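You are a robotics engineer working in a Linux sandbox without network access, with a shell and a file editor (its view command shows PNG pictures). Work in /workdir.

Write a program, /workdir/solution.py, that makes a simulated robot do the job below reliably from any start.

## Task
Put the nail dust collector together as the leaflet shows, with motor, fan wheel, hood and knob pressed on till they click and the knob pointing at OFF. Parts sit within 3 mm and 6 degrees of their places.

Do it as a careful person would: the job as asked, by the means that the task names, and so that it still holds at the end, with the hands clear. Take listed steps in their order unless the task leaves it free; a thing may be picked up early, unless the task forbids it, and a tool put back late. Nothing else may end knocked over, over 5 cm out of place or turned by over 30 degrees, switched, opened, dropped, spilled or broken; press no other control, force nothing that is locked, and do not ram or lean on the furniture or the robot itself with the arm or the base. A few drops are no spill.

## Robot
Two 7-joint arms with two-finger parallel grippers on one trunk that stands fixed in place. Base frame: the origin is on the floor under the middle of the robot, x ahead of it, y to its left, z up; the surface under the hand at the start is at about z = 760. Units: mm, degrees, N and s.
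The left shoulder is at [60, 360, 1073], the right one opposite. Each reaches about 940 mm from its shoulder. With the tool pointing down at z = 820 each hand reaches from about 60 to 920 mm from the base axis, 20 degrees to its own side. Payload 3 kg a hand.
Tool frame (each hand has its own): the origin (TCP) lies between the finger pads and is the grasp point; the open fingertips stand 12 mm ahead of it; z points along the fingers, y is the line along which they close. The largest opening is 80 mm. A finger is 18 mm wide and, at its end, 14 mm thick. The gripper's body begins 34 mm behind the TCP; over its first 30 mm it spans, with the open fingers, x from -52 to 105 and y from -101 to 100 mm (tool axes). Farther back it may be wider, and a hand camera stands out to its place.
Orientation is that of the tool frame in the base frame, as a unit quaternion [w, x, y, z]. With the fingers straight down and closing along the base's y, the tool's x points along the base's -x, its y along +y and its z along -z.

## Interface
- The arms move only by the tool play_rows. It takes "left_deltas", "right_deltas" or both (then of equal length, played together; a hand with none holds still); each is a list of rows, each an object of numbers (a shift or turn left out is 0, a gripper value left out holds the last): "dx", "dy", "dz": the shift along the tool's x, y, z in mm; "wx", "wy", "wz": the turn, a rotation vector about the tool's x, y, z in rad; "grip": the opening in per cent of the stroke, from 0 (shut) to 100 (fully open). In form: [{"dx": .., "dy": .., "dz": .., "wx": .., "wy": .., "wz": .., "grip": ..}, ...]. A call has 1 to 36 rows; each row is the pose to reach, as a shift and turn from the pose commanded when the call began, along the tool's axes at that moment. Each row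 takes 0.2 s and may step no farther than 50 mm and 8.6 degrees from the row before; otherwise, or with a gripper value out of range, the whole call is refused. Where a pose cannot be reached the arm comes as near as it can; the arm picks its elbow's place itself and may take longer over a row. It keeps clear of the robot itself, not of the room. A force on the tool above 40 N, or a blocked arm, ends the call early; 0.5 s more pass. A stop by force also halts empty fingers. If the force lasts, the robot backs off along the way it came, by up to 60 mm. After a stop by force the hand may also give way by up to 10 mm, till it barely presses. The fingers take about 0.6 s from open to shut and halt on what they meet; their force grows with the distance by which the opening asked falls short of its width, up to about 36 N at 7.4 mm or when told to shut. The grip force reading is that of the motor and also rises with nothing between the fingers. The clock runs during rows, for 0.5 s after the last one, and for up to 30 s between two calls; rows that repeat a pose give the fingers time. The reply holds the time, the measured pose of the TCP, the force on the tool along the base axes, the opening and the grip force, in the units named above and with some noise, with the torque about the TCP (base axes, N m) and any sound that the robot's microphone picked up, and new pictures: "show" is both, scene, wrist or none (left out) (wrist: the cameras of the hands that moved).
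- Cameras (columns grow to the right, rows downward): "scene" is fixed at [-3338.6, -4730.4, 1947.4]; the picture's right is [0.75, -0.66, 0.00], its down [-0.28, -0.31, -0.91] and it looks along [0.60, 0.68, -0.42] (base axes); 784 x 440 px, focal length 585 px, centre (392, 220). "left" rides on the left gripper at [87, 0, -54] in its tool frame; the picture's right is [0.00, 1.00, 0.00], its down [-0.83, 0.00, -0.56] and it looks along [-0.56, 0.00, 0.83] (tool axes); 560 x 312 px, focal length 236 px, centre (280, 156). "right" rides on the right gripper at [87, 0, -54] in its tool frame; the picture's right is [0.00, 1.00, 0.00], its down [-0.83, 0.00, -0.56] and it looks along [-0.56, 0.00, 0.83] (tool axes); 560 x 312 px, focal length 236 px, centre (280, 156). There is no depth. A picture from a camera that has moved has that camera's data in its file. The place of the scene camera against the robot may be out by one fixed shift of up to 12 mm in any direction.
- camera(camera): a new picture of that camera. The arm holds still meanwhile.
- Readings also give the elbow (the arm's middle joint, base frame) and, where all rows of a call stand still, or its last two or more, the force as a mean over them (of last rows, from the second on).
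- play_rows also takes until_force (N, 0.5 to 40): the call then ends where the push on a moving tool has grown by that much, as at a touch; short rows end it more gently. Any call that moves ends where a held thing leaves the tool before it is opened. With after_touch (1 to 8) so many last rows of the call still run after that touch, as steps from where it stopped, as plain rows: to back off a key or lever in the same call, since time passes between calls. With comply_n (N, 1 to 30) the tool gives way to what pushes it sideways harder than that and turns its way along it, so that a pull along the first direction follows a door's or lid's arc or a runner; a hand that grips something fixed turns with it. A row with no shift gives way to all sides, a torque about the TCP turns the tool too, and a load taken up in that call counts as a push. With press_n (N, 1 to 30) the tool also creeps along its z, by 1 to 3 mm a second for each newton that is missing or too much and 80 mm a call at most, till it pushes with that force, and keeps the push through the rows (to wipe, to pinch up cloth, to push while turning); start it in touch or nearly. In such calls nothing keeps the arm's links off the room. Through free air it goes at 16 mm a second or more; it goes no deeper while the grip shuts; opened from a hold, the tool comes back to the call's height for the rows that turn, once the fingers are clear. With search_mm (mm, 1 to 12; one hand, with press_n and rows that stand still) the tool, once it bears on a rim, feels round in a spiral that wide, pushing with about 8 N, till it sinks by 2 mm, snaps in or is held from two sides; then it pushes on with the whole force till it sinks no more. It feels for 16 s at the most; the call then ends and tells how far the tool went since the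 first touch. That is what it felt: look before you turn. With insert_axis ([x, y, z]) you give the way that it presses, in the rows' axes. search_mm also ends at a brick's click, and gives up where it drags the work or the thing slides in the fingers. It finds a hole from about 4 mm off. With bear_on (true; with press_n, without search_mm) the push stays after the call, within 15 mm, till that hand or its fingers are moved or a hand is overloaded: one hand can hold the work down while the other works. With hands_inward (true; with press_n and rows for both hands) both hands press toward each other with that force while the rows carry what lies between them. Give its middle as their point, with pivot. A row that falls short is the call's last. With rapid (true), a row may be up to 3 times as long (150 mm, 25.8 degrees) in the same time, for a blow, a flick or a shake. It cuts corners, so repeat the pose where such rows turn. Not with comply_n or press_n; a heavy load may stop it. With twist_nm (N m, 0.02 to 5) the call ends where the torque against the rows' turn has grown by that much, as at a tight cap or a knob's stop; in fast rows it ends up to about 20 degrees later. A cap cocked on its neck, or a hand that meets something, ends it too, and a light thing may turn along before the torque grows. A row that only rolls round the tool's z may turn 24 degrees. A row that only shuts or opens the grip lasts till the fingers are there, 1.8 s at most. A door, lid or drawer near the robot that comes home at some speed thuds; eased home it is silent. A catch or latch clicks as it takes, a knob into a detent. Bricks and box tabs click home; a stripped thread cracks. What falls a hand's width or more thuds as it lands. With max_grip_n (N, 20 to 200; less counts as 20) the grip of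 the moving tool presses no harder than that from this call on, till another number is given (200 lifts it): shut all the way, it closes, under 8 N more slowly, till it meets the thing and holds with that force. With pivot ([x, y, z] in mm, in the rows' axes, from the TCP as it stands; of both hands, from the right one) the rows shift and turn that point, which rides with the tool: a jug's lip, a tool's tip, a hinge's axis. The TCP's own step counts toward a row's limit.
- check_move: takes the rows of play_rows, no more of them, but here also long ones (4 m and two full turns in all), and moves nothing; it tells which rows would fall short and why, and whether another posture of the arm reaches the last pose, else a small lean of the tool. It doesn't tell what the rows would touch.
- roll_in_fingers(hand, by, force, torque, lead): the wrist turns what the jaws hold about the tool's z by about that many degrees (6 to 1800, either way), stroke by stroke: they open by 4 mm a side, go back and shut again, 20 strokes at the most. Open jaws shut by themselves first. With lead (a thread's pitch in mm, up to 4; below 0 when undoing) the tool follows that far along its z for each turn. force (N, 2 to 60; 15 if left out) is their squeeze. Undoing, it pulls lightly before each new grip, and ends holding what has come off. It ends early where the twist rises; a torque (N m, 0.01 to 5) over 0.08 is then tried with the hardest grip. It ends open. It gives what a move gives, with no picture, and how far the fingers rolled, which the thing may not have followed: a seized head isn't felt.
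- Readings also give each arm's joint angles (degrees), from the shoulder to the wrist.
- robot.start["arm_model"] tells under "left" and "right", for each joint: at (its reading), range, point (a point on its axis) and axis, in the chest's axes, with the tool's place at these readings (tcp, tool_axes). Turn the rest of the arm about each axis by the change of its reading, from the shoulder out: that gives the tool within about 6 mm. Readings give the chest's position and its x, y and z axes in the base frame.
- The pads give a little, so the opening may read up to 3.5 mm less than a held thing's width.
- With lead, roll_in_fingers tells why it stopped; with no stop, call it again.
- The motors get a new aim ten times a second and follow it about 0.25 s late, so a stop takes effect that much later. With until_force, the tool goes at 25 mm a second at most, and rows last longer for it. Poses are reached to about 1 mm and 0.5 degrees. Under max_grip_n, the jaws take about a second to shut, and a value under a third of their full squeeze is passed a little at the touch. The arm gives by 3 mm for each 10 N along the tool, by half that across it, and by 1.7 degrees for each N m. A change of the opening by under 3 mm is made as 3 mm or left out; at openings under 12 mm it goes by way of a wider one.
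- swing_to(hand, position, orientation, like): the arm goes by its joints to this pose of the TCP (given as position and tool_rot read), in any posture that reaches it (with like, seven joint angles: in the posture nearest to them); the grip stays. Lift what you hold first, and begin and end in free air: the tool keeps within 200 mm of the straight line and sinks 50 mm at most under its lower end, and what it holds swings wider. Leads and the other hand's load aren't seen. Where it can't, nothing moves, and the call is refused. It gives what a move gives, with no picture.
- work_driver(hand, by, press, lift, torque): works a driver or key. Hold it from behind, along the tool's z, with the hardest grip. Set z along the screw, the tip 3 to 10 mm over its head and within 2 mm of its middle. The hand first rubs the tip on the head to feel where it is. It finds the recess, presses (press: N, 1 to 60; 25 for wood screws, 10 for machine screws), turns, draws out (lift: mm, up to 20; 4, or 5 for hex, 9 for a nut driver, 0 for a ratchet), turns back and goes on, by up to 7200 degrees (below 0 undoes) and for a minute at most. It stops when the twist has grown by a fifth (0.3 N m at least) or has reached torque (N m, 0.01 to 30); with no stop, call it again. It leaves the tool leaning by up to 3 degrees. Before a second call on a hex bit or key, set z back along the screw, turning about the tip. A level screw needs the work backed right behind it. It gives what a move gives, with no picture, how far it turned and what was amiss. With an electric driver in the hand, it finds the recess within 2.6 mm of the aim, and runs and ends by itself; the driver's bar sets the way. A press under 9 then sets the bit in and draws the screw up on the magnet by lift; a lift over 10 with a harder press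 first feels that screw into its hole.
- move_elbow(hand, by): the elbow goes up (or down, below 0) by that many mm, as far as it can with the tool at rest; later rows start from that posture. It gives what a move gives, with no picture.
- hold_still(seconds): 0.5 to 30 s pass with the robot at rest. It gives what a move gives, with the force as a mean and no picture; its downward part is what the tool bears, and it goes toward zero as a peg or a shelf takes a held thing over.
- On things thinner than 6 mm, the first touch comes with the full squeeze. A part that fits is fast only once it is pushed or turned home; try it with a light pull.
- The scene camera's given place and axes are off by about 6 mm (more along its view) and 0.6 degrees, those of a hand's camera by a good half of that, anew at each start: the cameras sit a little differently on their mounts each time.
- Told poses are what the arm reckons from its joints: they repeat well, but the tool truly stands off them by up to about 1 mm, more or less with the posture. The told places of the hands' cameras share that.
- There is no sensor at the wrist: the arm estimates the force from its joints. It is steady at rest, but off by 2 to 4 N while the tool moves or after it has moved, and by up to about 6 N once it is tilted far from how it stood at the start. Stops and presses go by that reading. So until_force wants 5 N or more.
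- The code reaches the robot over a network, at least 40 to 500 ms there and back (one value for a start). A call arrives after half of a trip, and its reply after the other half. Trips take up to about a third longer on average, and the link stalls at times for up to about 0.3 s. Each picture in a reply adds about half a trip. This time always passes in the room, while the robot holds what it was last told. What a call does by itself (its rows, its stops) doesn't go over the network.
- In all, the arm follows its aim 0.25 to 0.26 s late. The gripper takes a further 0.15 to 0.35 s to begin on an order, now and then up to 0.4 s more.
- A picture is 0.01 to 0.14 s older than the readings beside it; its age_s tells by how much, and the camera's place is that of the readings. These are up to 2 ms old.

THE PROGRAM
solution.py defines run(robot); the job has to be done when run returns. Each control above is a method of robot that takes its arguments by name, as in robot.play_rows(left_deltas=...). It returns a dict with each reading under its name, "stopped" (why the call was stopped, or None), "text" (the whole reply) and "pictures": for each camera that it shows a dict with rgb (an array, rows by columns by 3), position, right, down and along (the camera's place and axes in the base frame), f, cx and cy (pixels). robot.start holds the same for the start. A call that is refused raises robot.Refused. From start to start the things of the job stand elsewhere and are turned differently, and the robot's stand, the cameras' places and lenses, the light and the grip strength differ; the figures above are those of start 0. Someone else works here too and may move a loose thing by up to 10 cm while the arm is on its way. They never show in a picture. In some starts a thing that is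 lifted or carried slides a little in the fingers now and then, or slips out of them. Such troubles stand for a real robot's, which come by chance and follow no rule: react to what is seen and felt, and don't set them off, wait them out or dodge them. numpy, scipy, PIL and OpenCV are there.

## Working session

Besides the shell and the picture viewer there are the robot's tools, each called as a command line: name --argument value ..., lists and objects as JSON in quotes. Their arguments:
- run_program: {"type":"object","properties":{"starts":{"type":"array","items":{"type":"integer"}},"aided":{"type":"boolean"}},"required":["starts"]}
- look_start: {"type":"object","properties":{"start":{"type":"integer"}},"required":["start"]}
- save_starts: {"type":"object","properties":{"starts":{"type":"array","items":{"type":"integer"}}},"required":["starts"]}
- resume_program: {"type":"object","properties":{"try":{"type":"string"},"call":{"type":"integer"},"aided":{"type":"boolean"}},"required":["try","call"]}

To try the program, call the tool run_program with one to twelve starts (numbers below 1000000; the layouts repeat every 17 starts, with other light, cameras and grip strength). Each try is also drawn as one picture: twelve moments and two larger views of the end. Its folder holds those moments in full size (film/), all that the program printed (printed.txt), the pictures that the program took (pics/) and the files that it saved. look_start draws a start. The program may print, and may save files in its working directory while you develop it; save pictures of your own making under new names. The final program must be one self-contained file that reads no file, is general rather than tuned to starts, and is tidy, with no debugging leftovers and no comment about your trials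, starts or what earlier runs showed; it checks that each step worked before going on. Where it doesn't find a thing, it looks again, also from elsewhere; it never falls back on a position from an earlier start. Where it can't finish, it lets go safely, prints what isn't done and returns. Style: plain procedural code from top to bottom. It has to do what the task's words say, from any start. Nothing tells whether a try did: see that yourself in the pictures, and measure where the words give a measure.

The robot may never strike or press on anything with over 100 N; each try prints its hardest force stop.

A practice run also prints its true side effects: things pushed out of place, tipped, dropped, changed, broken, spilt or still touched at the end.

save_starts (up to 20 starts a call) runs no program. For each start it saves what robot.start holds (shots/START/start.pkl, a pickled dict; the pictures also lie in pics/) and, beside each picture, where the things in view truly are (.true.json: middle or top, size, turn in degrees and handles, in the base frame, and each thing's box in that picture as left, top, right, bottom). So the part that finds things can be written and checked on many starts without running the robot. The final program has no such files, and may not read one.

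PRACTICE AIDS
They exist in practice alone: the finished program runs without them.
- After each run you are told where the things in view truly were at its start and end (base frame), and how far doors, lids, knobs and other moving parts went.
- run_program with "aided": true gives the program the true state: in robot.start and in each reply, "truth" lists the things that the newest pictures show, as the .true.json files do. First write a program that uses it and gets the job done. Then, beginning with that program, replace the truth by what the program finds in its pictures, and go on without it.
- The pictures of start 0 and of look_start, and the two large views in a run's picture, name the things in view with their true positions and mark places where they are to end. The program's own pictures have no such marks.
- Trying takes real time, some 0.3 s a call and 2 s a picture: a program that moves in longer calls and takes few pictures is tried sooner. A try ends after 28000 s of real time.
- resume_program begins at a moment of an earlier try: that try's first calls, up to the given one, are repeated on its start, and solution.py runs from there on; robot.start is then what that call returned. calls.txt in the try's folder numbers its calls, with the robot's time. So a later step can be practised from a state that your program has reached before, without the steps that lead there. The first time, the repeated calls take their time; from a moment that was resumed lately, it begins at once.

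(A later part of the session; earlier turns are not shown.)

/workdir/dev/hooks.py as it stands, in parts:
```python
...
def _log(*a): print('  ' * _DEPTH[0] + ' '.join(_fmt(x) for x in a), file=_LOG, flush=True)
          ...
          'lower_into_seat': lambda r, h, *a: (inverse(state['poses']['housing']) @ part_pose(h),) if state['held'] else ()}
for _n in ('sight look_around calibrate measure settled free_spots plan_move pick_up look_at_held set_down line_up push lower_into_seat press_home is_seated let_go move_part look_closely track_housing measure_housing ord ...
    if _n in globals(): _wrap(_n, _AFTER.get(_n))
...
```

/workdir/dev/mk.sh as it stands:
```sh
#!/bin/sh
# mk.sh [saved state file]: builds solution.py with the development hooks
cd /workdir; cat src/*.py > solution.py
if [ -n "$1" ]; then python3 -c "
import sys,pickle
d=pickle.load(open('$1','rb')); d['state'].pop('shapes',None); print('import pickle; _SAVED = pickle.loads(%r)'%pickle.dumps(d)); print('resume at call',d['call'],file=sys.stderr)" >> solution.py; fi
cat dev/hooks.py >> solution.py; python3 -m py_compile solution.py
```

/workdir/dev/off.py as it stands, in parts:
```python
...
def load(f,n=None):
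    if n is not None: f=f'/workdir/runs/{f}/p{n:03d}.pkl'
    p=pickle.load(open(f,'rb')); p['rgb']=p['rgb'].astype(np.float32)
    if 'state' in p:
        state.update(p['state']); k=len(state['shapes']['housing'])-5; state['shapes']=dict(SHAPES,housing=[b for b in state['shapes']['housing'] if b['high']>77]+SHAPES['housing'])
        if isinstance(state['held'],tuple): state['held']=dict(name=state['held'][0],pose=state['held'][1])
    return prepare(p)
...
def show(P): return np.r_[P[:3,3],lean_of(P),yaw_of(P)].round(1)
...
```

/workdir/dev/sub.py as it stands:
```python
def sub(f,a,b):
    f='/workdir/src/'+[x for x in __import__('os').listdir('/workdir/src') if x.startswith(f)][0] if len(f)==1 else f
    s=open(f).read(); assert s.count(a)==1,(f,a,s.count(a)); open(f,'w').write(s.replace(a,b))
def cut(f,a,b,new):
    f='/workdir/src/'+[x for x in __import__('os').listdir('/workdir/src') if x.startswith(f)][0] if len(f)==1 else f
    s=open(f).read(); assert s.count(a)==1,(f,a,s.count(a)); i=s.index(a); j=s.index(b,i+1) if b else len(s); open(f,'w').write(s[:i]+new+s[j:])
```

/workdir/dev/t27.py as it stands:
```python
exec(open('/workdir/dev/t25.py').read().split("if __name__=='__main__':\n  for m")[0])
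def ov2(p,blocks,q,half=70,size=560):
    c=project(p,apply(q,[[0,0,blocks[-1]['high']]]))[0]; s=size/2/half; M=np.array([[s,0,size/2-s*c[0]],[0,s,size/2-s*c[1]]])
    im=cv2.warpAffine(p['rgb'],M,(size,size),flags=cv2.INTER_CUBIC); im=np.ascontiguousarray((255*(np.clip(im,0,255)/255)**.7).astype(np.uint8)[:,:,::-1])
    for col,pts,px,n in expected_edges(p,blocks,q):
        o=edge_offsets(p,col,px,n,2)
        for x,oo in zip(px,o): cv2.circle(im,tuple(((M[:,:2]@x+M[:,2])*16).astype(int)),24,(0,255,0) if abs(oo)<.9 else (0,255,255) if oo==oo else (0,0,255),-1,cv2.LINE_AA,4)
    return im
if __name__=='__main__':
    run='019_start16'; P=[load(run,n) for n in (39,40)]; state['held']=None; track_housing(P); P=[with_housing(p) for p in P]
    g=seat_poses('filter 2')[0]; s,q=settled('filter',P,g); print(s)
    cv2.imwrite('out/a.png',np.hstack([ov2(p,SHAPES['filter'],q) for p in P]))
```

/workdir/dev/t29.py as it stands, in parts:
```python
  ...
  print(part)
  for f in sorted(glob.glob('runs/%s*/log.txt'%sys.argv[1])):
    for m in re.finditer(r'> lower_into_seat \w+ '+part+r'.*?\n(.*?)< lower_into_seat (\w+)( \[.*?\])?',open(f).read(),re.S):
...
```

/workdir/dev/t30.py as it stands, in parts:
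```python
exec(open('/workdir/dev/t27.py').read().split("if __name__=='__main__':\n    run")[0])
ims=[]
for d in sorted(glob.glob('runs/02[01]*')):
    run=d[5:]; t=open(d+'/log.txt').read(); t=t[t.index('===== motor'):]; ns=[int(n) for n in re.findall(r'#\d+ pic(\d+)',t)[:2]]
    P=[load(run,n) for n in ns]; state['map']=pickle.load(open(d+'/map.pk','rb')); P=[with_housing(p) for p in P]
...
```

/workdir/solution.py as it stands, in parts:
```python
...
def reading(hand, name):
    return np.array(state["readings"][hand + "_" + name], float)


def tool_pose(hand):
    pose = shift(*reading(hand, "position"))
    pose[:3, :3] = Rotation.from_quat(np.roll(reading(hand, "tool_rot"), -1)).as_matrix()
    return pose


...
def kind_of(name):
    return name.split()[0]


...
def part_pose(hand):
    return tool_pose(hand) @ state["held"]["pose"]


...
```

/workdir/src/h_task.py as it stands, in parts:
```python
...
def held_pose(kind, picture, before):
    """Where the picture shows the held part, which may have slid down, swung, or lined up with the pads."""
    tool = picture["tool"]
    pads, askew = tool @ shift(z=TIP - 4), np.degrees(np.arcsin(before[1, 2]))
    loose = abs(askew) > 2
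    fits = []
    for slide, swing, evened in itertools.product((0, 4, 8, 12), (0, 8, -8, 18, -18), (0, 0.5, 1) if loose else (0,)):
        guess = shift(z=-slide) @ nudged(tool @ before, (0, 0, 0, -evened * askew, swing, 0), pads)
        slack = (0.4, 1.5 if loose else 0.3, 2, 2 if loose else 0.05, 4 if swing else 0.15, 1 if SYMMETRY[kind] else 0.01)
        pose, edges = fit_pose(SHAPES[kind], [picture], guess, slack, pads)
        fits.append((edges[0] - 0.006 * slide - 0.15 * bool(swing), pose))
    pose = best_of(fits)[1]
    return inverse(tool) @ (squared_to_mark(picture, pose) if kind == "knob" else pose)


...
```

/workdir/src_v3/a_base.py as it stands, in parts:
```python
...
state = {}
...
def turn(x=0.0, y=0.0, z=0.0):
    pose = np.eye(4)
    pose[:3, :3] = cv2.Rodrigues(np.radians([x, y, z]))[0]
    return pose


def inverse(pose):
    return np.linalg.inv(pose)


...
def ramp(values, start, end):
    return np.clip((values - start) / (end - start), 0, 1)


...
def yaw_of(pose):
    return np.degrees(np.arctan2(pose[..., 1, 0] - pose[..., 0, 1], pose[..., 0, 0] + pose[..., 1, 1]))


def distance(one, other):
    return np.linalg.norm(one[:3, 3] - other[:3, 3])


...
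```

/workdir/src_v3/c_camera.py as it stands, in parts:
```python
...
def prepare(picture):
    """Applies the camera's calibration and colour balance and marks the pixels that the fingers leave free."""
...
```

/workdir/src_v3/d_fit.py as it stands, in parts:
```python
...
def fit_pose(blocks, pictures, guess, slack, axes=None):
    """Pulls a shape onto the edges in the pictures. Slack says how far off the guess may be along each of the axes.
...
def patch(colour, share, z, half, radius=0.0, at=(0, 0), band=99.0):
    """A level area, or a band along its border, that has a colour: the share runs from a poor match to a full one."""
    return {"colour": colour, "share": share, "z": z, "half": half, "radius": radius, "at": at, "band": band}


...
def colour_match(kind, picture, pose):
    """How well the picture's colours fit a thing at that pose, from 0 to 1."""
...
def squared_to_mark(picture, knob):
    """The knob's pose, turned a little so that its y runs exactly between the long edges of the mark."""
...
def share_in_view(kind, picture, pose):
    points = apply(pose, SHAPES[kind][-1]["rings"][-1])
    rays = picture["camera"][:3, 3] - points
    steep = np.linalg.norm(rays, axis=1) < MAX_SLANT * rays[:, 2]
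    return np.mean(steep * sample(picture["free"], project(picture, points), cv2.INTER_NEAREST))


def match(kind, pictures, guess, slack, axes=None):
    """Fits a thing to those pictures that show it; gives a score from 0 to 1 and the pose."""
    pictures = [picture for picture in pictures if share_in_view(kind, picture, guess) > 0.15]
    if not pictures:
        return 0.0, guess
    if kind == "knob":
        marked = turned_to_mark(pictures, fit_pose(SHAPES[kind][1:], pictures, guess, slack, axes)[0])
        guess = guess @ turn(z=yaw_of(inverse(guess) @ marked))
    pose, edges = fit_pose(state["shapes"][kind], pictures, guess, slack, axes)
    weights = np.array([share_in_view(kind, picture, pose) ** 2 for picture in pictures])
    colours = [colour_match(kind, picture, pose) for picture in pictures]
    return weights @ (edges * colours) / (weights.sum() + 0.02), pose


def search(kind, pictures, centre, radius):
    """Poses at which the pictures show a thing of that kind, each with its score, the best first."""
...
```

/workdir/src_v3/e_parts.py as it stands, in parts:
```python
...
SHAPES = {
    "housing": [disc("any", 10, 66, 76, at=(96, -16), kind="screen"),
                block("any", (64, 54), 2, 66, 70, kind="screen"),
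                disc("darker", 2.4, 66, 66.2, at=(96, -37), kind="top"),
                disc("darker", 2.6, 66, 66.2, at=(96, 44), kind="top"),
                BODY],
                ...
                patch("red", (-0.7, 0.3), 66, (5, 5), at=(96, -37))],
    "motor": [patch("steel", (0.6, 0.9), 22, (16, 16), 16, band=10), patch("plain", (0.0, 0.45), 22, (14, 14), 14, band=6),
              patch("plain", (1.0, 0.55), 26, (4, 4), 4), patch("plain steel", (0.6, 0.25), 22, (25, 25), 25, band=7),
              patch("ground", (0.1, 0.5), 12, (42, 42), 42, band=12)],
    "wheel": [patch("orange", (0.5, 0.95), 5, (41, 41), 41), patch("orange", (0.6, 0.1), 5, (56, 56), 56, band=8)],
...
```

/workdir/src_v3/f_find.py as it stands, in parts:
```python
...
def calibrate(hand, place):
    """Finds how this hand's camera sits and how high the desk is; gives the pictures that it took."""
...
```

View /workdir/out/a.png

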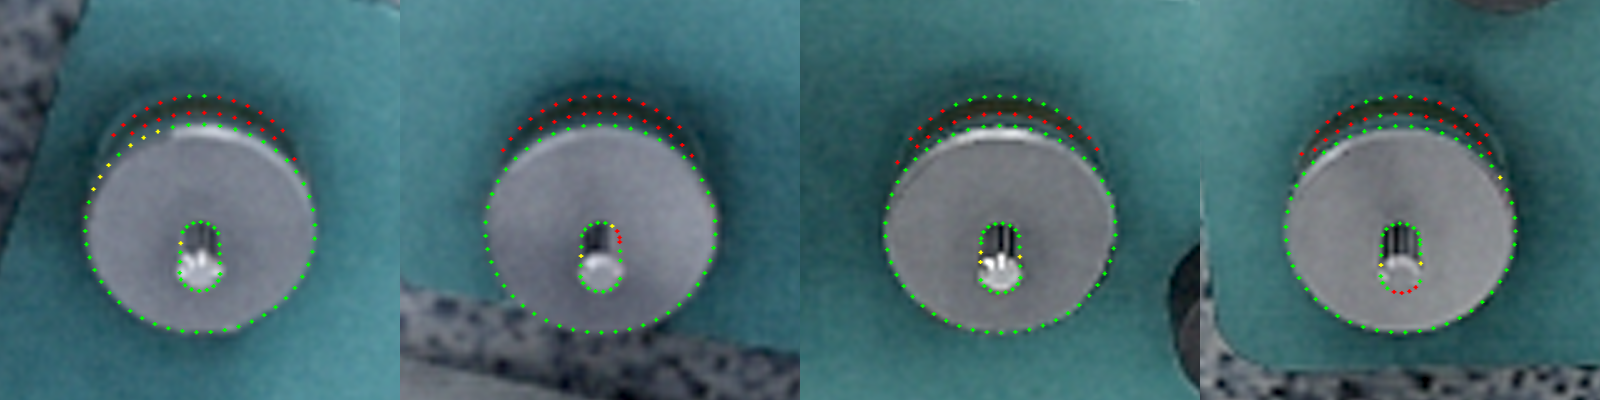

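```bash
cd /workdir; cat > dev/t31.py <<'EOF'
exec(open('/workdir/dev/t27.py').read().split("if __name__=='__main__':\n    run")[0])
kinds=sys.argv[2].split(',')
if len(sys.argv)>3: exec(sys.argv[3])
for d in sorted(glob.glob('runs/%s*'%sys.argv[1])):
    run=d[5:]; t=open(d+'/log.txt').read(); n0=int(re.findall(r'#\d+ pic(\d+)',t[t.index('===== motor'):])[0])
    ns=[1,2]+[int(n) for m in re.findall(r'> calibrate.*?< calibrate',t,re.S) for n in re.findall(r'#\d+ pic(\d+)',m)]
    P=[load(run,n) for n in ns]; T=P[-1]['truth']; load(run,n0); S=dict(state['poses']); state['poses'].pop('leaflet',0); P=[prepare(p) for p in P]; out=[]
    mid=(S['hood']+S['wheel'])[:3,3]/2
    for k in kinds:
        F=search(k,P,mid,550); ok=[np.abs(err(k,q,T)).max()<10 for s,q in F]
        out.append('%s %.2f/%.2f'%(k,max([0]+[f[0] for f,o in zip(F,ok) if o]),max([0]+[f[0] for f,o in zip(F,ok) if not o])))
        for p in P: p['maps'].clear()
    print(run,*out,flush=True)
EOF
(python3 dev/t31.py '02[01]' motor > /tmp/a.txt &  python3 dev/t31.py '02[01]' motor "LOOKS['motor'][0]['share']=(.35,.7); LOOKS['motor'][4]['share']=(.05,.35)" > /tmp/b.txt; wait); paste /tmp/a.txt /tmp/b.txt
```

```text
020_start12 motor 0.58/0.17	020_start12 motor 0.58/0.17
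020_start13 motor 0.60/0.20	020_start13 motor 0.60/0.15
020_start14 motor 0.67/0.28	020_start14 motor 0.67/0.28
020_start15 motor 0.74/0.22	020_start15 motor 0.74/0.22
020_start16 motor 0.63/0.49	020_start16 motor 0.63/0.49
020_start5 motor 0.59/0.26	020_start5 motor 0.59/0.26
020_start8 motor 0.72/0.25	020_start8 motor 0.72/0.25
020_start9 motor 0.73/0.45	020_start9 motor 0.73/0.45
021_start120 motor 0.71/0.23	021_start120 motor 0.71/0.23
021_start121 motor 0.52/0.20	021_start121 motor 0.52/0.20
021_start122 motor 0.43/0.26	021_start122 motor 0.46/0.26
021_start123 motor 0.55/0.23	021_start123 motor 0.55/0.23
021_start125 motor 0.69/0.36	021_start125 motor 0.69/0.16
021_start126 motor 0.45/0.38	021_start126 motor 0.45/0.38
021_start129 motor 0.66/0.22	021_start129 motor 0.66/0.22
021_start130 motor 0.72/0.20	021_start130 motor 0.75/0.35
```

```bash
cd /workdir; cat > dev/t32.py <<'EOF'
exec(open('/workdir/dev/t27.py').read().split("if __name__=='__main__':\n    run")[0])
rows=[]
for run in ('020_start16','020_start9','021_start126','021_start122'):
    t=open('runs/'+run+'/log.txt').read(); n0=int(re.findall(r'#\d+ pic(\d+)',t[t.index('===== motor'):])[0])
    ns=[1,2]+[int(n) for m in re.findall(r'> calibrate.*?< calibrate',t,re.S) for n in re.findall(r'#\d+ pic(\d+)',m)]
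    P=[load(run,n) for n in ns]; T=P[-1]['truth']; load(run,n0); S=dict(state['poses']); state['poses'].pop('leaflet',0); P=[prepare(p) for p in P]
    F=search('motor',P,(S['hood']+S['wheel'])[:3,3]/2,550); row=[]
    for want in (True,False):
        s,q=[f for f in F if (np.abs(err('motor',f[1],T)).max()<10)==want][0]
        Q=[p for p in P if share_in_view('motor',p,q)>.15]; Q.sort(key=lambda p:distance(p['camera'],q))
        print(run,want,'%.2f'%s,show(q),[p['n'] for p in Q],fit_pose(SHAPES['motor'],Q,q,(1,1,1,1,1,1))[1],np.array([colour_match('motor',p,q) for p in Q]),[int(distance(p['camera'],q)) for p in Q])
        row+=[ov2(p,SHAPES['motor'][:0]+SHAPES['motor'][-1:],q,32,260) for p in (Q*3)[:3]]
    rows.append(np.hstack(row))
cv2.imwrite('out/a.png',np.vstack(rows))
EOF
python3 dev/t32.py
```

```text
020_start16 True 0.63 [739.5 233.5 768.7  -0.5  -0.5  -0.1] [10, 11, 14, 12, 9, 3, 1, 2] [0.72 0.72 0.64 0.73 0.79 0.77 0.72 0.63] [1.   1.   1.   1.   1.   1.   0.59 0.32] [252, 277, 281, 291, 307, 539, 576, 798]
020_start16 False 0.49 [1120.3 -268.4  768.3    1.7    0.2   -0.2] [3, 2] [0.38 0.56] [0.52 0.97] [576, 878]
020_start9 True 0.73 [571.6 188.  766.2  -0.3  -1.4  -0. ] [13, 10, 11, 12, 14, 9, 5, 1, 3, 2] [0.81 0.71 0.87 0.55 0.67 0.87 0.52 0.88 0.77 0.67] [1.   1.   1.   1.   1.   1.   0.06 1.   1.   0.94] [243, 257, 275, 280, 284, 308, 494, 505, 525, 699]
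020_start9 False 0.45 [1074.5 -290.4  766.4    0.9   -0.1   -0.2] [2] [0.47] [1.] [834]
021_start126 True 0.45 [624.  250.9 772.9  -0.    0.5  -0.2] [13, 10, 12, 11, 14, 9, 8, 5, 7, 3, 1, 2] [0.44 0.8  0.79 0.69 0.65 0.72 0.06 0.17 0.12 0.15 0.7  0.26] [1.   1.   1.   1.   1.   1.   0.01 0.43 0.01 0.77 1.   0.6 ] [239, 255, 264, 268, 272, 303, 403, 456, 481, 493, 506, 766]
021_start126 False 0.38 [ 957.5 -157.8  773.4    1.    -0.7    0. ] [2] [0.4] [0.88] [759]
021_start122 True 0.43 [597.2 373.6 760.2  -0.5  -0.3   1. ] [10, 13, 11, 12, 14, 9, 8, 4, 5, 3, 7, 1, 2] [0.76 0.63 0.8  0.55 0.68 0.8  0.13 0.1  0.17 0.15 0.19 0.92 0.23] [0.54 1.   1.   1.   1.   1.   0.31 0.   0.58 0.61 0.05 1.   0.12] [238, 245, 268, 269, 293, 299, 450, 455, 480, 487, 502, 503, 858]
021_start122 False 0.26 [1021.9  160.8  761.8   -2.    -1.2    0. ] [7, 6, 13, 3, 9, 1] [0.41 0.31 0.24 0.25 0.34 0.51] [0.   0.92 0.22 0.49 0.81 1.  ] [421, 445, 502, 517, 561, 808]
```

View /workdir/out/a.png

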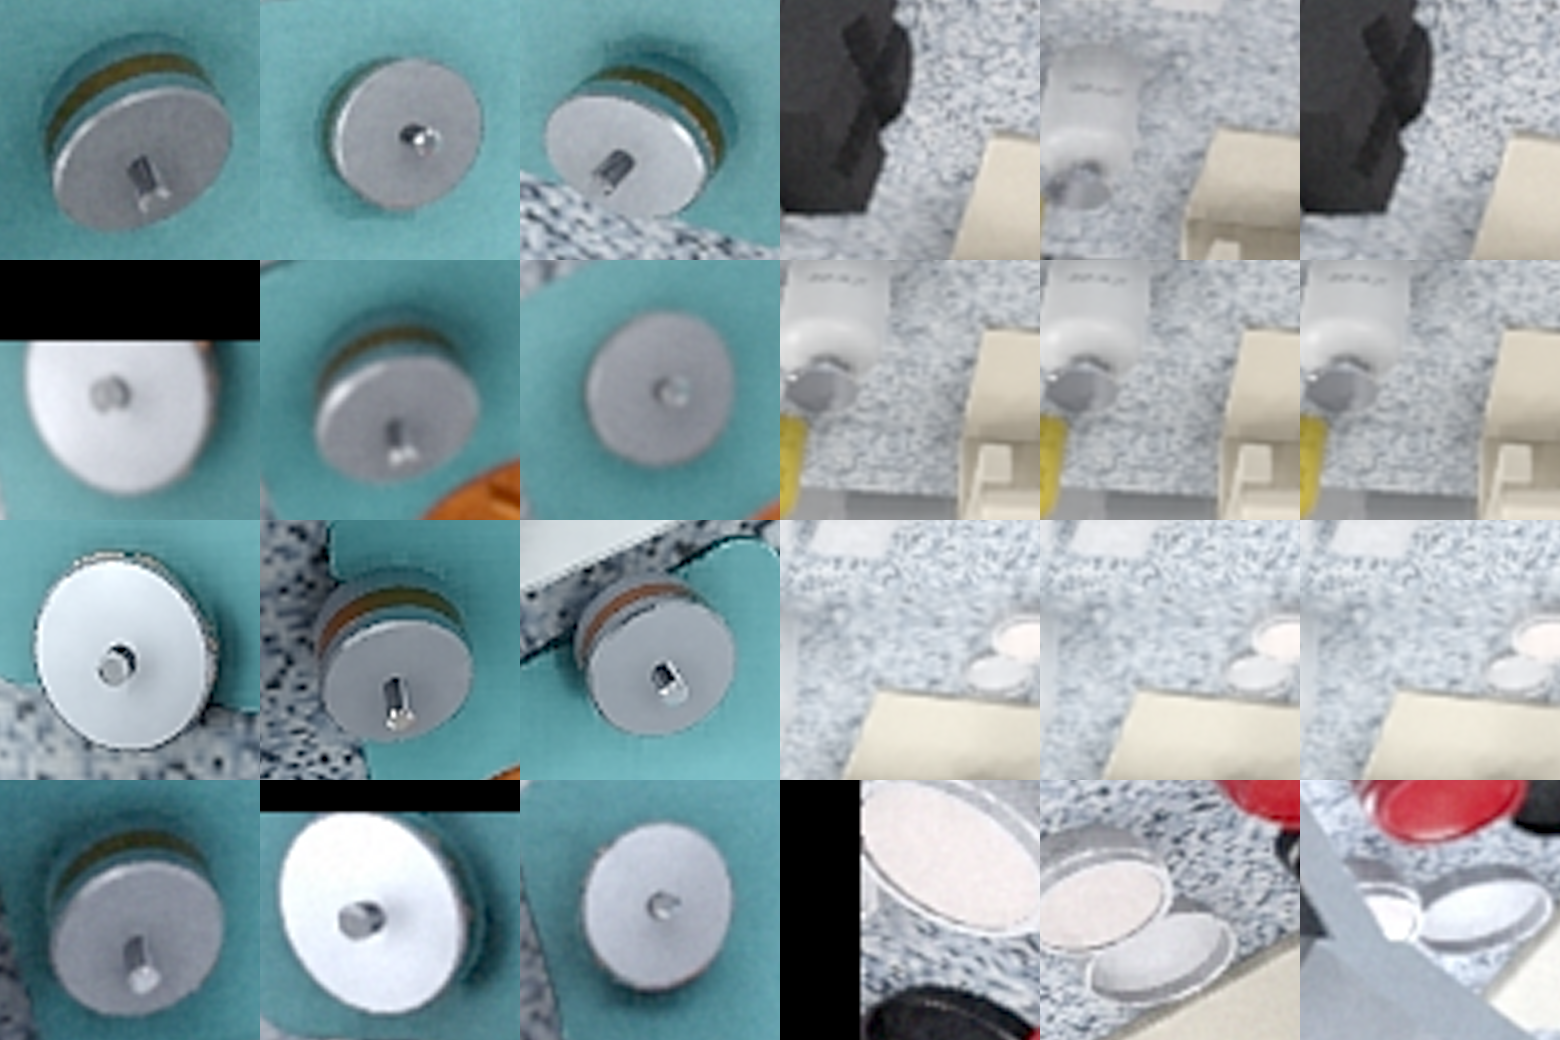

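```bash
cd /workdir; cat > /tmp/e1.py <<'EOF'
exec(open('/workdir/dev/sub.py').read())
sub('d','''    weights = np.array([share_in_view(kind, picture, pose) ** 2 for picture in pictures])
''','''    sizes = np.array([SHAPES[kind][-1]["half"].max() * picture["f"] / distance(picture["camera"], pose) for picture in pictures])
    weights = np.square([share_in_view(kind, picture, pose) for picture in pictures]) * (sizes / 17) ** 3
''')
sub('d','"""Fits a thing to those pictures that show it; gives a score from 0 to 1 and the pose."""','"""Fits a thing to those pictures that show it; gives a score from 0 to 1, led by the close ones, and the pose."""')
sub('e','patch("steel", (0.6, 0.9), 22','patch("steel", (0.35, 0.7), 22')
sub('e','patch("ground", (0.1, 0.5), 12','patch("ground", (0.05, 0.35), 12')
sub('h','''    return inverse(tool) @ (squared_to_mark(picture, pose) if kind == "knob" else pose)
''','''    if kind == "knob":
        turned = yaw_of(inverse(pose) @ squared_to_mark(picture, pose))
        pose = pose @ turn(z=turned * ramp(abs(turned), 0, 4))
    return inverse(tool) @ pose
''')
EOF
python3 /tmp/e1.py; (python3 dev/t31.py '020' housing,motor,wheel,guard,filter,hood,knob > /tmp/a.txt &  python3 dev/t31.py '021' housing,motor,wheel,guard,filter,hood,knob > /tmp/b.txt; wait); cat /tmp/a.txt /tmp/b.txt
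```

```text
020_start12 housing 0.72/0.11 motor 0.66/0.16 wheel 0.85/0.00 guard 0.75/0.39 filter 0.75/0.34 hood 0.90/0.41 knob 0.96/0.24
020_start13 housing 0.73/0.11 motor 0.69/0.17 wheel 0.83/0.00 guard 0.78/0.35 filter 0.82/0.56 hood 0.84/0.34 knob 0.96/0.26
020_start14 housing 0.66/0.10 motor 0.73/0.28 wheel 0.87/0.00 guard 0.83/0.39 filter 0.79/0.38 hood 0.89/0.48 knob 0.97/0.29
020_start15 housing 0.72/0.11 motor 0.73/0.26 wheel 0.89/0.00 guard 0.82/0.42 filter 0.77/0.37 hood 0.90/0.44 knob 0.97/0.23
020_start16 housing 0.71/0.12 motor 0.71/0.19 wheel 0.81/0.08 guard 0.76/0.30 filter 0.76/0.36 hood 0.89/0.43 knob 0.80/0.31
020_start5 housing 0.64/0.09 motor 0.69/0.29 wheel 0.89/0.00 guard 0.85/0.39 filter 0.83/0.40 hood 0.87/0.39 knob 0.97/0.17
020_start8 housing 0.67/0.07 motor 0.71/0.24 wheel 0.84/0.00 guard 0.73/0.13 filter 0.82/0.30 hood 0.88/0.43 knob 0.94/0.35
020_start9 housing 0.62/0.12 motor 0.74/0.27 wheel 0.85/0.00 guard 0.70/0.32 filter 0.79/0.37 hood 0.86/0.41 knob 0.91/0.32
021_start120 housing 0.65/0.10 motor 0.75/0.19 wheel 0.88/0.00 guard 0.75/0.31 filter 0.74/0.32 hood 0.82/0.33 knob 0.91/0.24
021_start121 housing 0.63/0.11 motor 0.58/0.17 wheel 0.90/0.00 guard 0.67/0.46 filter 0.75/0.39 hood 0.83/0.43 knob 0.93/0.13
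021_start122 housing 0.74/0.13 motor 0.62/0.22 wheel 0.87/0.00 guard 0.81/0.32 filter 0.80/0.44 hood 0.84/0.45 knob 0.96/0.24
021_start123 housing 0.64/0.27 motor 0.62/0.21 wheel 0.83/0.00 guard 0.80/0.40 filter 0.76/0.59 hood 0.79/0.42 knob 0.92/0.24
021_start125 housing 0.75/0.12 motor 0.74/0.18 wheel 0.87/0.00 guard 0.73/0.34 filter 0.80/0.30 hood 0.89/0.51 knob 0.96/0.29
021_start126 housing 0.77/0.16 motor 0.60/0.19 wheel 0.88/0.00 guard 0.78/0.30 filter 0.76/0.31 hood 0.88/0.44 knob 0.97/0.13
021_start129 housing 0.64/0.14 motor 0.70/0.20 wheel 0.88/0.00 guard 0.77/0.22 filter 0.79/0.59 hood 0.89/0.39 knob 0.98/0.20
021_start130 housing 0.67/0.11 motor 0.79/0.18 wheel 0.89/0.00 guard 0.79/0.37 filter 0.84/0.00 hood 0.81/0.39 knob 0.96/0.26
```

```bash
cd /workdir; cat > dev/t33.py <<'EOF'
import re,glob,sys,numpy as np
for f in sorted(glob.glob('runs/0%s*/log.txt'%sys.argv[1])):
    L=open(f).read().split('\n'); part=None
    for i,l in enumerate(L):
        if l.startswith('====='): part=l.split()[1]
        if 'left the tool' in l or 'DROP' in l:
            p=lambda l:np.array(eval(re.search(r'p (\(.*?\))',l)[1])); t=lambda l:float(re.search(r't=(\S+)',l)[1])
            j=max(k for k in range(i) if '> pick_up' in L[k]); pk=[x for x in L[j:i] if 'until_force=7' in x][0]
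            nxt=[x for x in L[i:] if re.match(r'< measure ',x)][:1]
            print(f[5:-8],part,'dt %.1f'%(t(l)-t(pk)),'way',(p(l)-p(pk)).round(),'->',nxt and nxt[0][15:110])
EOF
python3 dev/t33.py '[12]'
```

```text
017_start1 filter dt 4.6 way [-1.  1. 92.] -> []
017_start1 hood dt 4.1 way [-1. -1. 94.] -> []
017_start13 motor dt 4.7 way [ 0. -1. 92.] -> []
017_start7 motor dt 6.0 way [  61. -130.   92.] -> []
018_start5 motor dt 3.5 way [-0.  1. 26.] -> [748.2, 97.6, 756.3, -0.0, 0.0, 0.4] ERR [0.2, 0.6, -1.7, -0.0] 5.1s
019_start11 guard dt 4.1 way [ -3. -23.  89.] -> [631.1, 340.3, 776.8, 0.9, -4.1, 69.4] ERR [0.6, 0.1, -0.7, 0.4] 3.0s
019_start13 knob dt 4.5 way [  0.  -0. 115.] -> []
019_start5 motor dt 11.3 way [  14. -154.   13.] -> [761.1, -59.5, 760.1, -0.0, 0.0, 4.0] ERR [1.1, 0.5, -0.9, -0.0] 4.7s
019_start5 guard dt 3.1 way [-0.  0. 25.] -> [799.3, 287.0, 756.4, -0.0, 0.0, 69.7] ERR [0.3, 1.0, -1.1, -0.3] 3.1s
019_start5 hood dt 41.3 way [-38. -15. 291.] -> []
019_start7 motor dt 6.3 way [  62. -131.   88.] -> [685.2, 121.1, 773.5, -0.0, -0.0, 0.3] ERR [0.2, 0.1, 0.5, -0.0] 8.0s
019_start8 motor dt 4.5 way [-1.  0. 90.] -> [566.4, 337.7, 754.9, -0.0, -0.0, -0.2] ERR [-0.6, -1.3, -1.1, 0.0] 3.0s
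019_start8 motor dt 5.9 way [ 51. -79.  90.] -> []
020_start13 wheel dt 3.2 way [-0.  1. 26.] -> [834.9, 173.6, 768.0, 0.0, 0.0, 1.0] ERR [-0.1, 0.6, -0.5, 0.0] 9.1s
020_start13 wheel dt 5.8 way [-27. -85.  86.] -> [821.7, 127.4, 768.2, 0.0, 0.0, -163.5] ERR [-0.3, 0.4, -0.3, -0.0] 9.2s
020_start8 hood dt 4.1 way [-0. -1. 85.] -> [682.4, -61.4, 756.8, -0.0, 0.0, -1.5] ERR [0.4, -0.4, 0.3, -0.5] 14.9s
020_start9 wheel dt 2.9 way [-1.  0. 26.] -> [657.8, 215.5, 765.9, -0.0, 0.0, 124.6] ERR [0.8, 0.5, 0.4, 0.0] 9.0s
020_start9 hood dt 6.8 way [ 47. 238.  88.] -> [652.6, -15.0, 832.3, 3.7, -3.4, -85.6] ERR [-0.4, 0.9, -0.2, -0.6] 14.5s
021_start123 hood dt 6.3 way [38. 68. 87.] -> [553.0, -441.4, 759.6, 0.0, -0.0, -28.2] ERR [-0.0, -0.4, 0.1, -0.2] 13.5s
021_start129 guard dt 4.7 way [ 37. -40.  92.] -> [368.6, 759.4, 757.4, -2.9, 3.3, 109.9] ERR [0.1, -0.2, -1.1, -0.1] 7.6s
021_start130 hood dt 4.1 way [-1.  0. 86.] -> [683.8, -214.1, 774.3, 0.0, 0.0, 28.5] ERR [-0.2, -0.1, -0.2, -0.5] 14.3s
```

```bash
cd /workdir; cat > dev/drop.py <<'EOF'
# ---- dev: lets parts fall during the carry, to practise the recovery
_DROP = {'left': None, 'rng': None}
_carry = carry_over; _play = play
def carry_over(hand, goals, lift):
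    k = kind_of(state['held']['name'])
    if _DROP['rng'] is None: _DROP['rng'] = np.random.default_rng(int(abs(state['mount']['left'][0]) * 1e5) + _SEED)
    if _DROPS.get(k, 0) > 0 and lift != 28 and distance(goals[0], part_pose(hand)) > 90:
        _DROPS[k] -= 1; _DROP['left'] = _DROP['rng'].uniform(0.05, 1.0); _DROP['calls'] = 0
    try: return _carry(hand, goals, lift)
    finally: _DROP['left'] = None
def play(hand, rows, **options):
    if _DROP['left'] is not None and np.hypot(*(tool_pose(hand)[:3, :3] @ [rows[-1].get(k, 0) for k in ('dx', 'dy', 'dz')])[:2]) > 30:
        n = int(_DROP['left'] * len(rows)); _DROP['left'] = None; g = min(100., 100 * (float(reading(hand, 'width')) + 14) / 80)
        rows = [dict(r, grip=g) if i >= n - 1 else r for i, r in enumerate(rows[:n + 1])]
        _play(hand, rows, **options); r = _play(hand, [{'grip': 0.0}] * 2); _log('DROP t=%s p' % r['clock'], r[hand + '_position']); return dict(r, stopped='dev')
    return _play(hand, rows, **options)
EOF
sed -i "s/ order_filters').split/ order_filters tumbled').split/" dev/hooks.py
sh dev/mk.sh; cat dev/drop.py >> solution.py; echo "_DROPS={'motor':3}; _SEED=0; _STOP_AFTER='motor'" >> solution.py
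```

```text
(no output)
```

run_program --starts '[0,2,6,7,9,11,15,16]' --aided true

```text
start 0: the program ran to its end; ended at 328 s after 114 calls; force stops 0; side effects: none; picture: runs/022_start0/film.png
truly, at the start (base frame, mm): dust collector housing middle [699.0, -30.0, 798.0], turned 13.0 degrees; fan guard middle [741.0, 343.0, 780.0], turned -174.0 degrees; filter cassette middle [644.0, -396.0, 777.0], turned 0.0 degrees; filter cassette middle [756.0, -399.0, 777.0], turned 65.0 degrees; fan motor middle [638.0, 168.0, 783.0], turned -94.0 degrees; fan wheel middle [732.0, 157.0, 777.0], turned 131.0 degrees; grille hood middle [729.0, -236.0, 784.0], turned 0.0 degrees; speed knob middle [642.0, 243.0, 775.0], turned -4.0 degrees; teal parts board middle [705.0, 259.0, 767.0], turned -94.0 degrees; blue parts board middle [687.0, -308.0, 763.0], turned -90.0 degrees
truly, at the end (base frame, mm): dust collector housing middle [699.0, -30.0, 798.0], turned 13.0 degrees; fan guard middle [741.0, 343.0, 780.0], turned -174.0 degrees; filter cassette middle [644.0, -396.0, 777.0], turned 0.0 degrees; filter cassette middle [756.0, -399.0, 777.0], turned 65.0 degrees; fan motor middle [678.0, -35.0, 787.0], turned -96.0 degrees; fan wheel middle [732.0, 157.0, 777.0], turned 131.0 degrees; grille hood middle [729.0, -236.0, 784.0], turned 0.0 degrees; speed knob middle [642.0, 243.0, 775.0], turned -4.0 degrees
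truly, parts that move: acetone pump slides from 0 (shut) to 8 (open) mm: -0 at the start, -0 to -0 on the way, -0 at the end
Stopped: no grip gets the motor to its place. Not fitted: motor, wheel, guard, filter 1, filter 2, hood, knob.
calls [114, 46] cpu 94

start 2: the program ran to its end; ended at 387 s after 151 calls; force stops 0; side effects: none; picture: runs/022_start2/film.png
truly, at the start (base frame, mm): dust collector housing middle [622.0, -164.0, 802.0], turned 161.0 degrees; fan guard middle [727.0, 197.0, 785.0], turned -11.0 degrees; filter cassette middle [477.0, -398.0, 781.0], turned -148.0 degrees; filter cassette middle [627.0, -491.0, 781.0], turned 1.0 degrees; fan motor middle [609.0, -14.0, 784.0], turned 12.0 degrees; fan wheel middle [720.0, 32.0, 781.0], turned -23.0 degrees; grille hood middle [640.0, -339.0, 788.0], turned -24.0 degrees; speed knob middle [617.0, 171.0, 779.0], turned 7.0 degrees; blue parts board middle [553.0, -395.0, 767.0], turned -103.0 degrees; teal parts board middle [672.0, 131.0, 771.0], turned -100.0 degrees; practice nail middle [839.0, -32.0, 776.0], turned -106.0 degrees; practice nail middle [859.0, 51.0, 776.0], turned -100.0 degrees
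truly, at the end (base frame, mm): dust collector housing middle [622.0, -164.0, 802.0], turned 161.0 degrees; fan guard middle [727.0, 197.0, 785.0], turned -11.0 degrees; filter cassette middle [477.0, -398.0, 781.0], turned -148.0 degrees; filter cassette middle [627.0, -491.0, 781.0], turned 1.0 degrees; fan motor middle [642.0, -171.0, 790.0], turned 81.0 degrees; fan wheel middle [720.0, 32.0, 781.0], turned -23.0 degrees; grille hood middle [640.0, -339.0, 788.0], turned -24.0 degrees; speed knob middle [617.0, 171.0, 779.0], turned 7.0 degrees; blue parts board middle [553.0, -395.0, 767.0], turned -103.0 degrees
truly, parts that move: acetone pump slides from 0 (shut) to 8 (open) mm: -0 at the start, -0 to -0 on the way, -0 at the end; pink curing lamp thirty second button slides from 0 (shut) to 3 (open) mm: -0 at the start, -0 to -0 on the way, -0 at the end; pink curing lamp sixty second button slides from 0 (shut) to 3 (open) mm: -0 at the start, -0 to -0 on the way, -0 at the end
Stopped: dev stop. Not fitted: motor, wheel, guard, filter 1, filter 2, hood, knob.
calls [151, 43] cpu 90

start 6: the program ran to its end; ended at 288 s after 96 calls; force stops 0; side effects: none; picture: runs/022_start6/film.png
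truly, at the start (base frame, mm): dust collector housing middle [668.0, 15.0, 801.0], turned -93.0 degrees; fan guard middle [714.0, 369.0, 784.0], turned 92.0 degrees; filter cassette middle [534.0, -345.0, 780.0], turned -96.0 degrees; filter cassette middle [634.0, -351.0, 780.0], turned -9.0 degrees; fan motor middle [626.0, 191.0, 786.0], turned 13.0 degrees; fan wheel middle [708.0, 201.0, 780.0], turned -95.0 degrees; grille hood middle [689.0, -215.0, 787.0], turned -86.0 degrees; speed knob middle [626.0, 249.0, 778.0], turned 90.0 degrees; teal parts board middle [675.0, 282.0, 770.0], turned -95.0 degrees; blue parts board middle [606.0, -257.0, 766.0], turned -99.0 degrees; practice nail middle [847.0, 144.0, 774.0], turned -99.0 degrees; practice nail middle [857.0, 229.0, 774.0], turned -93.0 degrees; gel brush middle [768.0, -93.0, 768.0], turned -99.0 degrees; cotton pad middle [779.0, -379.0, 767.0], its own corners [[746.0, -352.0, 766.0], [751.0, -402.0, 766.0], [812.0, -405.0, 766.0], [807.0, -355.0, 766.0]], 100% lying open; gel brush middle [802.0, -97.0, 768.0], turned -96.0 degrees; cotton pad middle [787.0, -310.0, 767.0], its own corners [[759.0, -279.0, 766.0], [755.0, -328.0, 766.0], [814.0, -342.0, 766.0], [819.0, -292.0, 766.0]], 100% lying open
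truly, at the end (base frame, mm): dust collector housing middle [668.0, 15.0, 801.0], turned -93.0 degrees; fan guard middle [714.0, 369.0, 784.0], turned 92.0 degrees; filter cassette middle [534.0, -345.0, 780.0], turned -96.0 degrees; filter cassette middle [634.0, -351.0, 780.0], turned -9.0 degrees; fan motor middle [671.0, 52.0, 795.0], turned 14.0 degrees; fan wheel middle [708.0, 201.0, 780.0], turned -95.0 degrees; grille hood middle [689.0, -215.0, 787.0], turned -86.0 degrees; speed knob middle [626.0, 249.0, 778.0], turned 90.0 degrees
truly, parts that move: acetone pump slides from 0 (shut) to 8 (open) mm: -0 at the start, -0 to -0 on the way, -0 at the end; pink curing lamp ten second button slides from 0 (shut) to 3 (open) mm: -0 at the start, -0 to -0 on the way, -0 at the end; pink curing lamp thirty second button slides from 0 (shut) to 3 (open) mm: -0 at the start, -0 to -0 on the way, -0 at the end; pink curing lamp sixty second button slides from 0 (shut) to 3 (open) mm: -0 at the start, -0 to -0 on the way, -0 at the end
Stopped: no grip gets the motor to its place. Not fitted: motor, wheel, guard, filter 1, filter 2, hood, knob.
calls [96, 38] cpu 89

start 7: the program ran to its end; ended at 315 s after 108 calls; force stops 0; side effects: none; picture: runs/022_start7/film.png
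truly, at the start (base frame, mm): dust collector housing middle [664.0, 124.0, 802.0], turned 170.0 degrees; fan guard middle [776.0, 423.0, 779.0], turned 89.0 degrees; filter cassette middle [587.0, -213.0, 781.0], turned -155.0 degrees; filter cassette middle [733.0, -213.0, 781.0], turned -141.0 degrees; fan motor middle [624.0, 251.0, 787.0], turned 169.0 degrees; fan wheel middle [722.0, 296.0, 781.0], turned -91.0 degrees; grille hood middle [658.0, -61.0, 788.0], turned 150.0 degrees; speed knob middle [645.0, 366.0, 778.0], turned -84.0 degrees; blue parts board middle [657.0, -134.0, 767.0], turned -91.0 degrees; teal parts board middle [683.0, 374.0, 771.0], turned -91.0 degrees; practice nail middle [864.0, 242.0, 775.0], turned -94.0 degrees; practice nail middle [867.0, 326.0, 775.0], turned -88.0 degrees; cotton pad middle [843.0, -216.0, 768.0], its own corners [[812.0, -187.0, 767.0], [812.0, -237.0, 767.0], [873.0, -245.0, 767.0], [873.0, -195.0, 767.0]], 100% lying open
truly, at the end (base frame, mm): dust collector housing middle [664.0, 124.0, 802.0], turned 170.0 degrees; fan guard middle [776.0, 423.0, 779.0], turned 89.0 degrees; filter cassette middle [587.0, -213.0, 781.0], turned -155.0 degrees; filter cassette middle [733.0, -213.0, 781.0], turned -141.0 degrees; fan wheel middle [722.0, 296.0, 781.0], turned -91.0 degrees; grille hood middle [658.0, -61.0, 788.0], turned 150.0 degrees; speed knob middle [645.0, 366.0, 778.0], turned -84.0 degrees
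truly, parts that move: pink curing lamp ten second button slides from 0 (shut) to 3 (open) mm: -0 at the start, -0 to -0 on the way, -0 at the end; pink curing lamp thirty second button slides from 0 (shut) to 3 (open) mm: -0 at the start, -0 to -0 on the way, -0 at the end; pink curing lamp sixty second button slides from 0 (shut) to 3 (open) mm: -0 at the start, -0 to -0 on the way, -0 at the end; acetone pump slides from 0 (shut) to 8 (open) mm: -0 at the start, -0 to -0 on the way, -0 at the end; shaker start button slides from 0 (shut) to 3 (open) mm: -0 at the start, -0 to -0 on the way, -0 at the end
Stopped: no grip gets the motor to its place. Not fitted: motor, wheel, guard, filter 1, filter 2, hood, knob.
calls [108, 42] cpu 93

start 9: the program ran to its end; ended at 479 s after 173 calls; force stops 10, the hardest at 92 N; side effects: none; picture: runs/022_start9/film.png
truly, at the start (base frame, mm): dust collector housing middle [657.0, 25.0, 798.0], turned -96.0 degrees; fan guard middle [649.0, 396.0, 778.0], turned -85.0 degrees; filter cassette middle [564.0, -338.0, 777.0], turned -81.0 degrees; filter cassette middle [693.0, -344.0, 777.0], turned 5.0 degrees; fan motor middle [571.0, 188.0, 783.0], turned -90.0 degrees; fan wheel middle [657.0, 215.0, 776.0], turned -22.0 degrees; grille hood middle [604.0, -190.0, 783.0], turned -61.0 degrees; speed knob middle [569.0, 263.0, 774.0], turned 0.0 degrees; blue parts board middle [642.0, -261.0, 763.0], turned -85.0 degrees; teal parts board middle [631.0, 283.0, 766.0], turned -90.0 degrees; cotton pad middle [821.0, -364.0, 763.0], its own corners [[786.0, -341.0, 763.0], [796.0, -391.0, 763.0], [857.0, -386.0, 763.0], [846.0, -337.0, 763.0]], 100% lying open; cotton pad middle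 [821.0, -295.0, 764.0], its own corners [[790.0, -267.0, 763.0], [791.0, -316.0, 763.0], [852.0, -323.0, 763.0], [850.0, -273.0, 763.0]], 100% lying open; instrument tray middle [827.0, -512.0, 775.0], turned -90.0 degrees
truly, at the end (base frame, mm): dust collector housing middle [655.0, 26.0, 798.0], turned -95.0 degrees; fan guard middle [649.0, 396.0, 778.0], turned -85.0 degrees; filter cassette middle [564.0, -338.0, 777.0], turned -81.0 degrees; filter cassette middle [693.0, -344.0, 777.0], turned 5.0 degrees; fan motor middle [631.0, 84.0, 786.0], turned -134.0 degrees; fan wheel middle [657.0, 215.0, 776.0], turned -22.0 degrees; grille hood middle [604.0, -190.0, 783.0], turned -61.0 degrees; speed knob middle [569.0, 263.0, 774.0], turned 0.0 degrees; dust collector leaflet middle [610.0, 690.0, 893.0], turned -88.0 degrees
truly, parts that move: acetone pump slides from 0 (shut) to 8 (open) mm: -0 at the start, -0 to -0 on the way, -0 at the end
Stopped: the motor won't go into its place. Not fitted: motor, wheel, guard, filter 1, filter 2, hood, knob.
calls [173, 47] cpu 125

start 11: the program ran to its end; ended at 387 s after 163 calls; force stops 0; side effects: none; picture: runs/022_start11/film.png
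truly, at the start (base frame, mm): dust collector housing middle [618.0, 27.0, 804.0], turned -92.0 degrees; fan guard middle [634.0, 362.0, 785.0], turned -107.0 degrees; filter cassette middle [573.0, -342.0, 783.0], turned -6.0 degrees; filter cassette middle [659.0, -351.0, 783.0], turned -6.0 degrees; fan motor middle [619.0, 190.0, 789.0], turned -81.0 degrees; fan wheel middle [715.0, 223.0, 782.0], turned -81.0 degrees; grille hood middle [685.0, -203.0, 789.0], turned 30.0 degrees; speed knob middle [628.0, 239.0, 780.0], turned -80.0 degrees; blue parts board middle [625.0, -259.0, 769.0], turned -96.0 degrees; teal parts board middle [664.0, 293.0, 772.0], turned -81.0 degrees; practice nail middle [855.0, 165.0, 777.0], turned -95.0 degrees; practice nail middle [859.0, 250.0, 777.0], turned -89.0 degrees; cotton pad middle [827.0, -362.0, 769.0], its own corners [[792.0, -338.0, 769.0], [801.0, -387.0, 769.0], [861.0, -386.0, 769.0], [853.0, -336.0, 769.0]], 100% lying open; cotton pad middle [830.0, -293.0, 770.0], its own corners [[800.0, -263.0, 769.0], [799.0, -313.0, 769.0], [859.0, -322.0, 769.0], [860.0, -272.0, 769.0]], 100% lying open; practice nail middle [862.0, 335.0, 777.0], turned -89.0 degrees; instrument tray middle [826.0, -509.0, 781.0], turned -92.0 degrees
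truly, at the end (base frame, mm): dust collector housing middle [618.0, 27.0, 804.0], turned -92.0 degrees; fan guard middle [634.0, 362.0, 785.0], turned -107.0 degrees; filter cassette middle [573.0, -342.0, 783.0], turned -6.0 degrees; fan motor middle [619.0, 55.0, 788.0], turned 116.0 degrees; fan wheel middle [715.0, 223.0, 782.0], turned -81.0 degrees; grille hood middle [685.0, -203.0, 789.0], turned 30.0 degrees; speed knob middle [628.0, 239.0, 780.0], turned -80.0 degrees; gel brush middle [794.0, -78.0, 770.0], turned -95.0 degrees; teal parts board middle [664.0, 293.0, 772.0], turned -81.0 degrees; gel brush middle [828.0, -79.0, 770.0], turned -91.0 degrees; practice nail middle [855.0, 165.0, 777.0], turned -95.0 degrees; gel brush middle [862.0, -81.0, 770.0], turned -92.0 degrees; practice nail middle [859.0, 250.0, 777.0], turned -89.0 degrees; pink gel pot middle [928.0, 7.0, 775.0], turned -92.0 degrees; blue parts board middle [625.0, -259.0, 769.0], turned -96.0 degrees; red polish pot middle [925.0, -73.0, 775.0], turned -92.0 degrees
truly, parts that move: acetone pump slides from 0 (shut) to 8 (open) mm: -0 at the start, -0 to -0 on the way, -0 at the end
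"solution.py", line 1430, in move_part
    plan = min([plan, *righting_plans(name)], key=lambda each: each["cost"])
               ^^^^^^^^^^^^^^^^^^^^^^^^^^^^^
  File "solution.py", line 1235, in righting_plans
    end_costs = np.interp(tilt_of(ends), (0, 30, 42, 90, 130), (1, 1.3, 1.8, 3.5, 5)) * REGRIP_COST
                          ~~~~~~~^^^^^^
  File "solution.py", line 104, in tilt_of
    return np.degrees(np.arccos(np.clip(pose[..., 2, 2], -1, 1)))
                                        ~~~~^^^^^^^^^^^
IndexError: too many indices for array: array is 1-dimensional, but 2 were indexed

calls [163, 50] cpu 103

start 15: the program ran to its end; ended at 357 s after 114 calls; force stops 0; side effects: none; picture: runs/022_start15/film.png
truly, at the start (base frame, mm): dust collector housing middle [655.0, 227.0, 800.0], turned -88.0 degrees; fan guard middle [663.0, 573.0, 778.0], turned 14.0 degrees; filter cassette middle [593.0, -142.0, 779.0], turned -9.0 degrees; filter cassette middle [716.0, -143.0, 779.0], turned 7.0 degrees; fan motor middle [557.0, 381.0, 785.0], turned 3.0 degrees; fan wheel middle [640.0, 452.0, 779.0], turned -75.0 degrees; grille hood middle [675.0, 7.0, 786.0], turned -83.0 degrees; speed knob middle [558.0, 448.0, 777.0], turned -12.0 degrees; blue parts board middle [663.0, -61.0, 765.0], turned -83.0 degrees; teal parts board middle [582.0, 518.0, 769.0], turned -75.0 degrees; cotton pad middle [847.0, -132.0, 766.0], its own corners [[809.0, -113.0, 765.0], [824.0, -161.0, 765.0], [884.0, -151.0, 765.0], [869.0, -103.0, 765.0]], 100% lying open; cotton pad middle [840.0, -64.0, 766.0], its own corners [[806.0, -39.0, 765.0], [812.0, -88.0, 765.0], [873.0, -89.0, 765.0], [866.0, -39.0, 765.0]], 100% lying open;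 instrument tray middle [867.0, -279.0, 777.0], turned -84.0 degrees
truly, at the end (base frame, mm): dust collector housing middle [655.0, 227.0, 800.0], turned -88.0 degrees; fan guard middle [663.0, 573.0, 778.0], turned 14.0 degrees; filter cassette middle [593.0, -142.0, 779.0], turned -9.0 degrees; filter cassette middle [716.0, -143.0, 779.0], turned 7.0 degrees; fan motor middle [654.0, 249.0, 789.0], turned 8.0 degrees; fan wheel middle [640.0, 452.0, 779.0], turned -75.0 degrees; grille hood middle [675.0, 7.0, 786.0], turned -83.0 degrees; speed knob middle [558.0, 448.0, 777.0], turned -12.0 degrees; teal parts board middle [582.0, 518.0, 769.0], turned -75.0 degrees
truly, parts that move: acetone pump slides from 0 (shut) to 8 (open) mm: -0 at the start, -0 to -0 on the way, -0 at the end; pink curing lamp ten second button slides from 0 (shut) to 3 (open) mm: -0 at the start, -0 to -0 on the way, -0 at the end; pink curing lamp thirty second button slides from 0 (shut) to 3 (open) mm: -0 at the start, -0 to -0 on the way, -0 at the end; pink curing lamp sixty second button slides from 0 (shut) to 3 (open) mm: -0 at the start, -0 to -0 on the way, -0 at the end; shaker start button slides from 0 (shut) to 3 (open) mm: -0 at the start, -0 to -0 on the way, -0 at the end; shaker cup turns from 0 (shut) to 360 (open) degrees: 0 at the start, 0 to 0 on the way, 0 at the end
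Stopped: no grip gets the motor to its place. Not fitted: motor, wheel, guard, filter 1, filter 2, hood, knob.
calls [114, 46] cpu 97

start 16: the program ran to its end; ended at 469 s after 156 calls; force stops 0; side effects: none; picture: runs/022_start16/film.png
truly, at the start (base frame, mm): dust collector housing middle [771.0, 52.0, 801.0], turned 14.0 degrees; fan guard middle [858.0, 368.0, 783.0], turned -102.0 degrees; filter cassette middle [674.0, -308.0, 780.0], turned 109.0 degrees; filter cassette middle [826.0, -323.0, 780.0], turned 179.0 degrees; fan motor middle [739.0, 233.0, 786.0], turned -102.0 degrees; fan wheel middle [841.0, 229.0, 779.0], turned -102.0 degrees; grille hood middle [770.0, -170.0, 786.0], turned -90.0 degrees; speed knob middle [770.0, 345.0, 777.0], turned 162.0 degrees; teal parts board middle [818.0, 313.0, 769.0], turned -102.0 degrees; blue parts board middle [750.0, -236.0, 766.0], turned -90.0 degrees
truly, at the end (base frame, mm): dust collector housing middle [771.0, 52.0, 801.0], turned 14.0 degrees; fan guard middle [858.0, 368.0, 783.0], turned -102.0 degrees; filter cassette middle [674.0, -308.0, 780.0], turned 109.0 degrees; filter cassette middle [826.0, -323.0, 780.0], turned 179.0 degrees; fan motor middle [745.0, 152.0, 780.0], turned -103.0 degrees; fan wheel middle [841.0, 229.0, 779.0], turned -102.0 degrees; grille hood middle [770.0, -170.0, 786.0], turned -90.0 degrees; speed knob middle [770.0, 345.0, 777.0], turned 162.0 degrees
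truly, parts that move: acetone pump slides from 0 (shut) to 8 (open) mm: -0 at the start, -0 to -0 on the way, -0 at the end
Stopped: the motor is nowhere to be seen. Not fitted: motor, wheel, guard, filter 1, filter 2, hood, knob.
calls [156, 62] cpu 118
```

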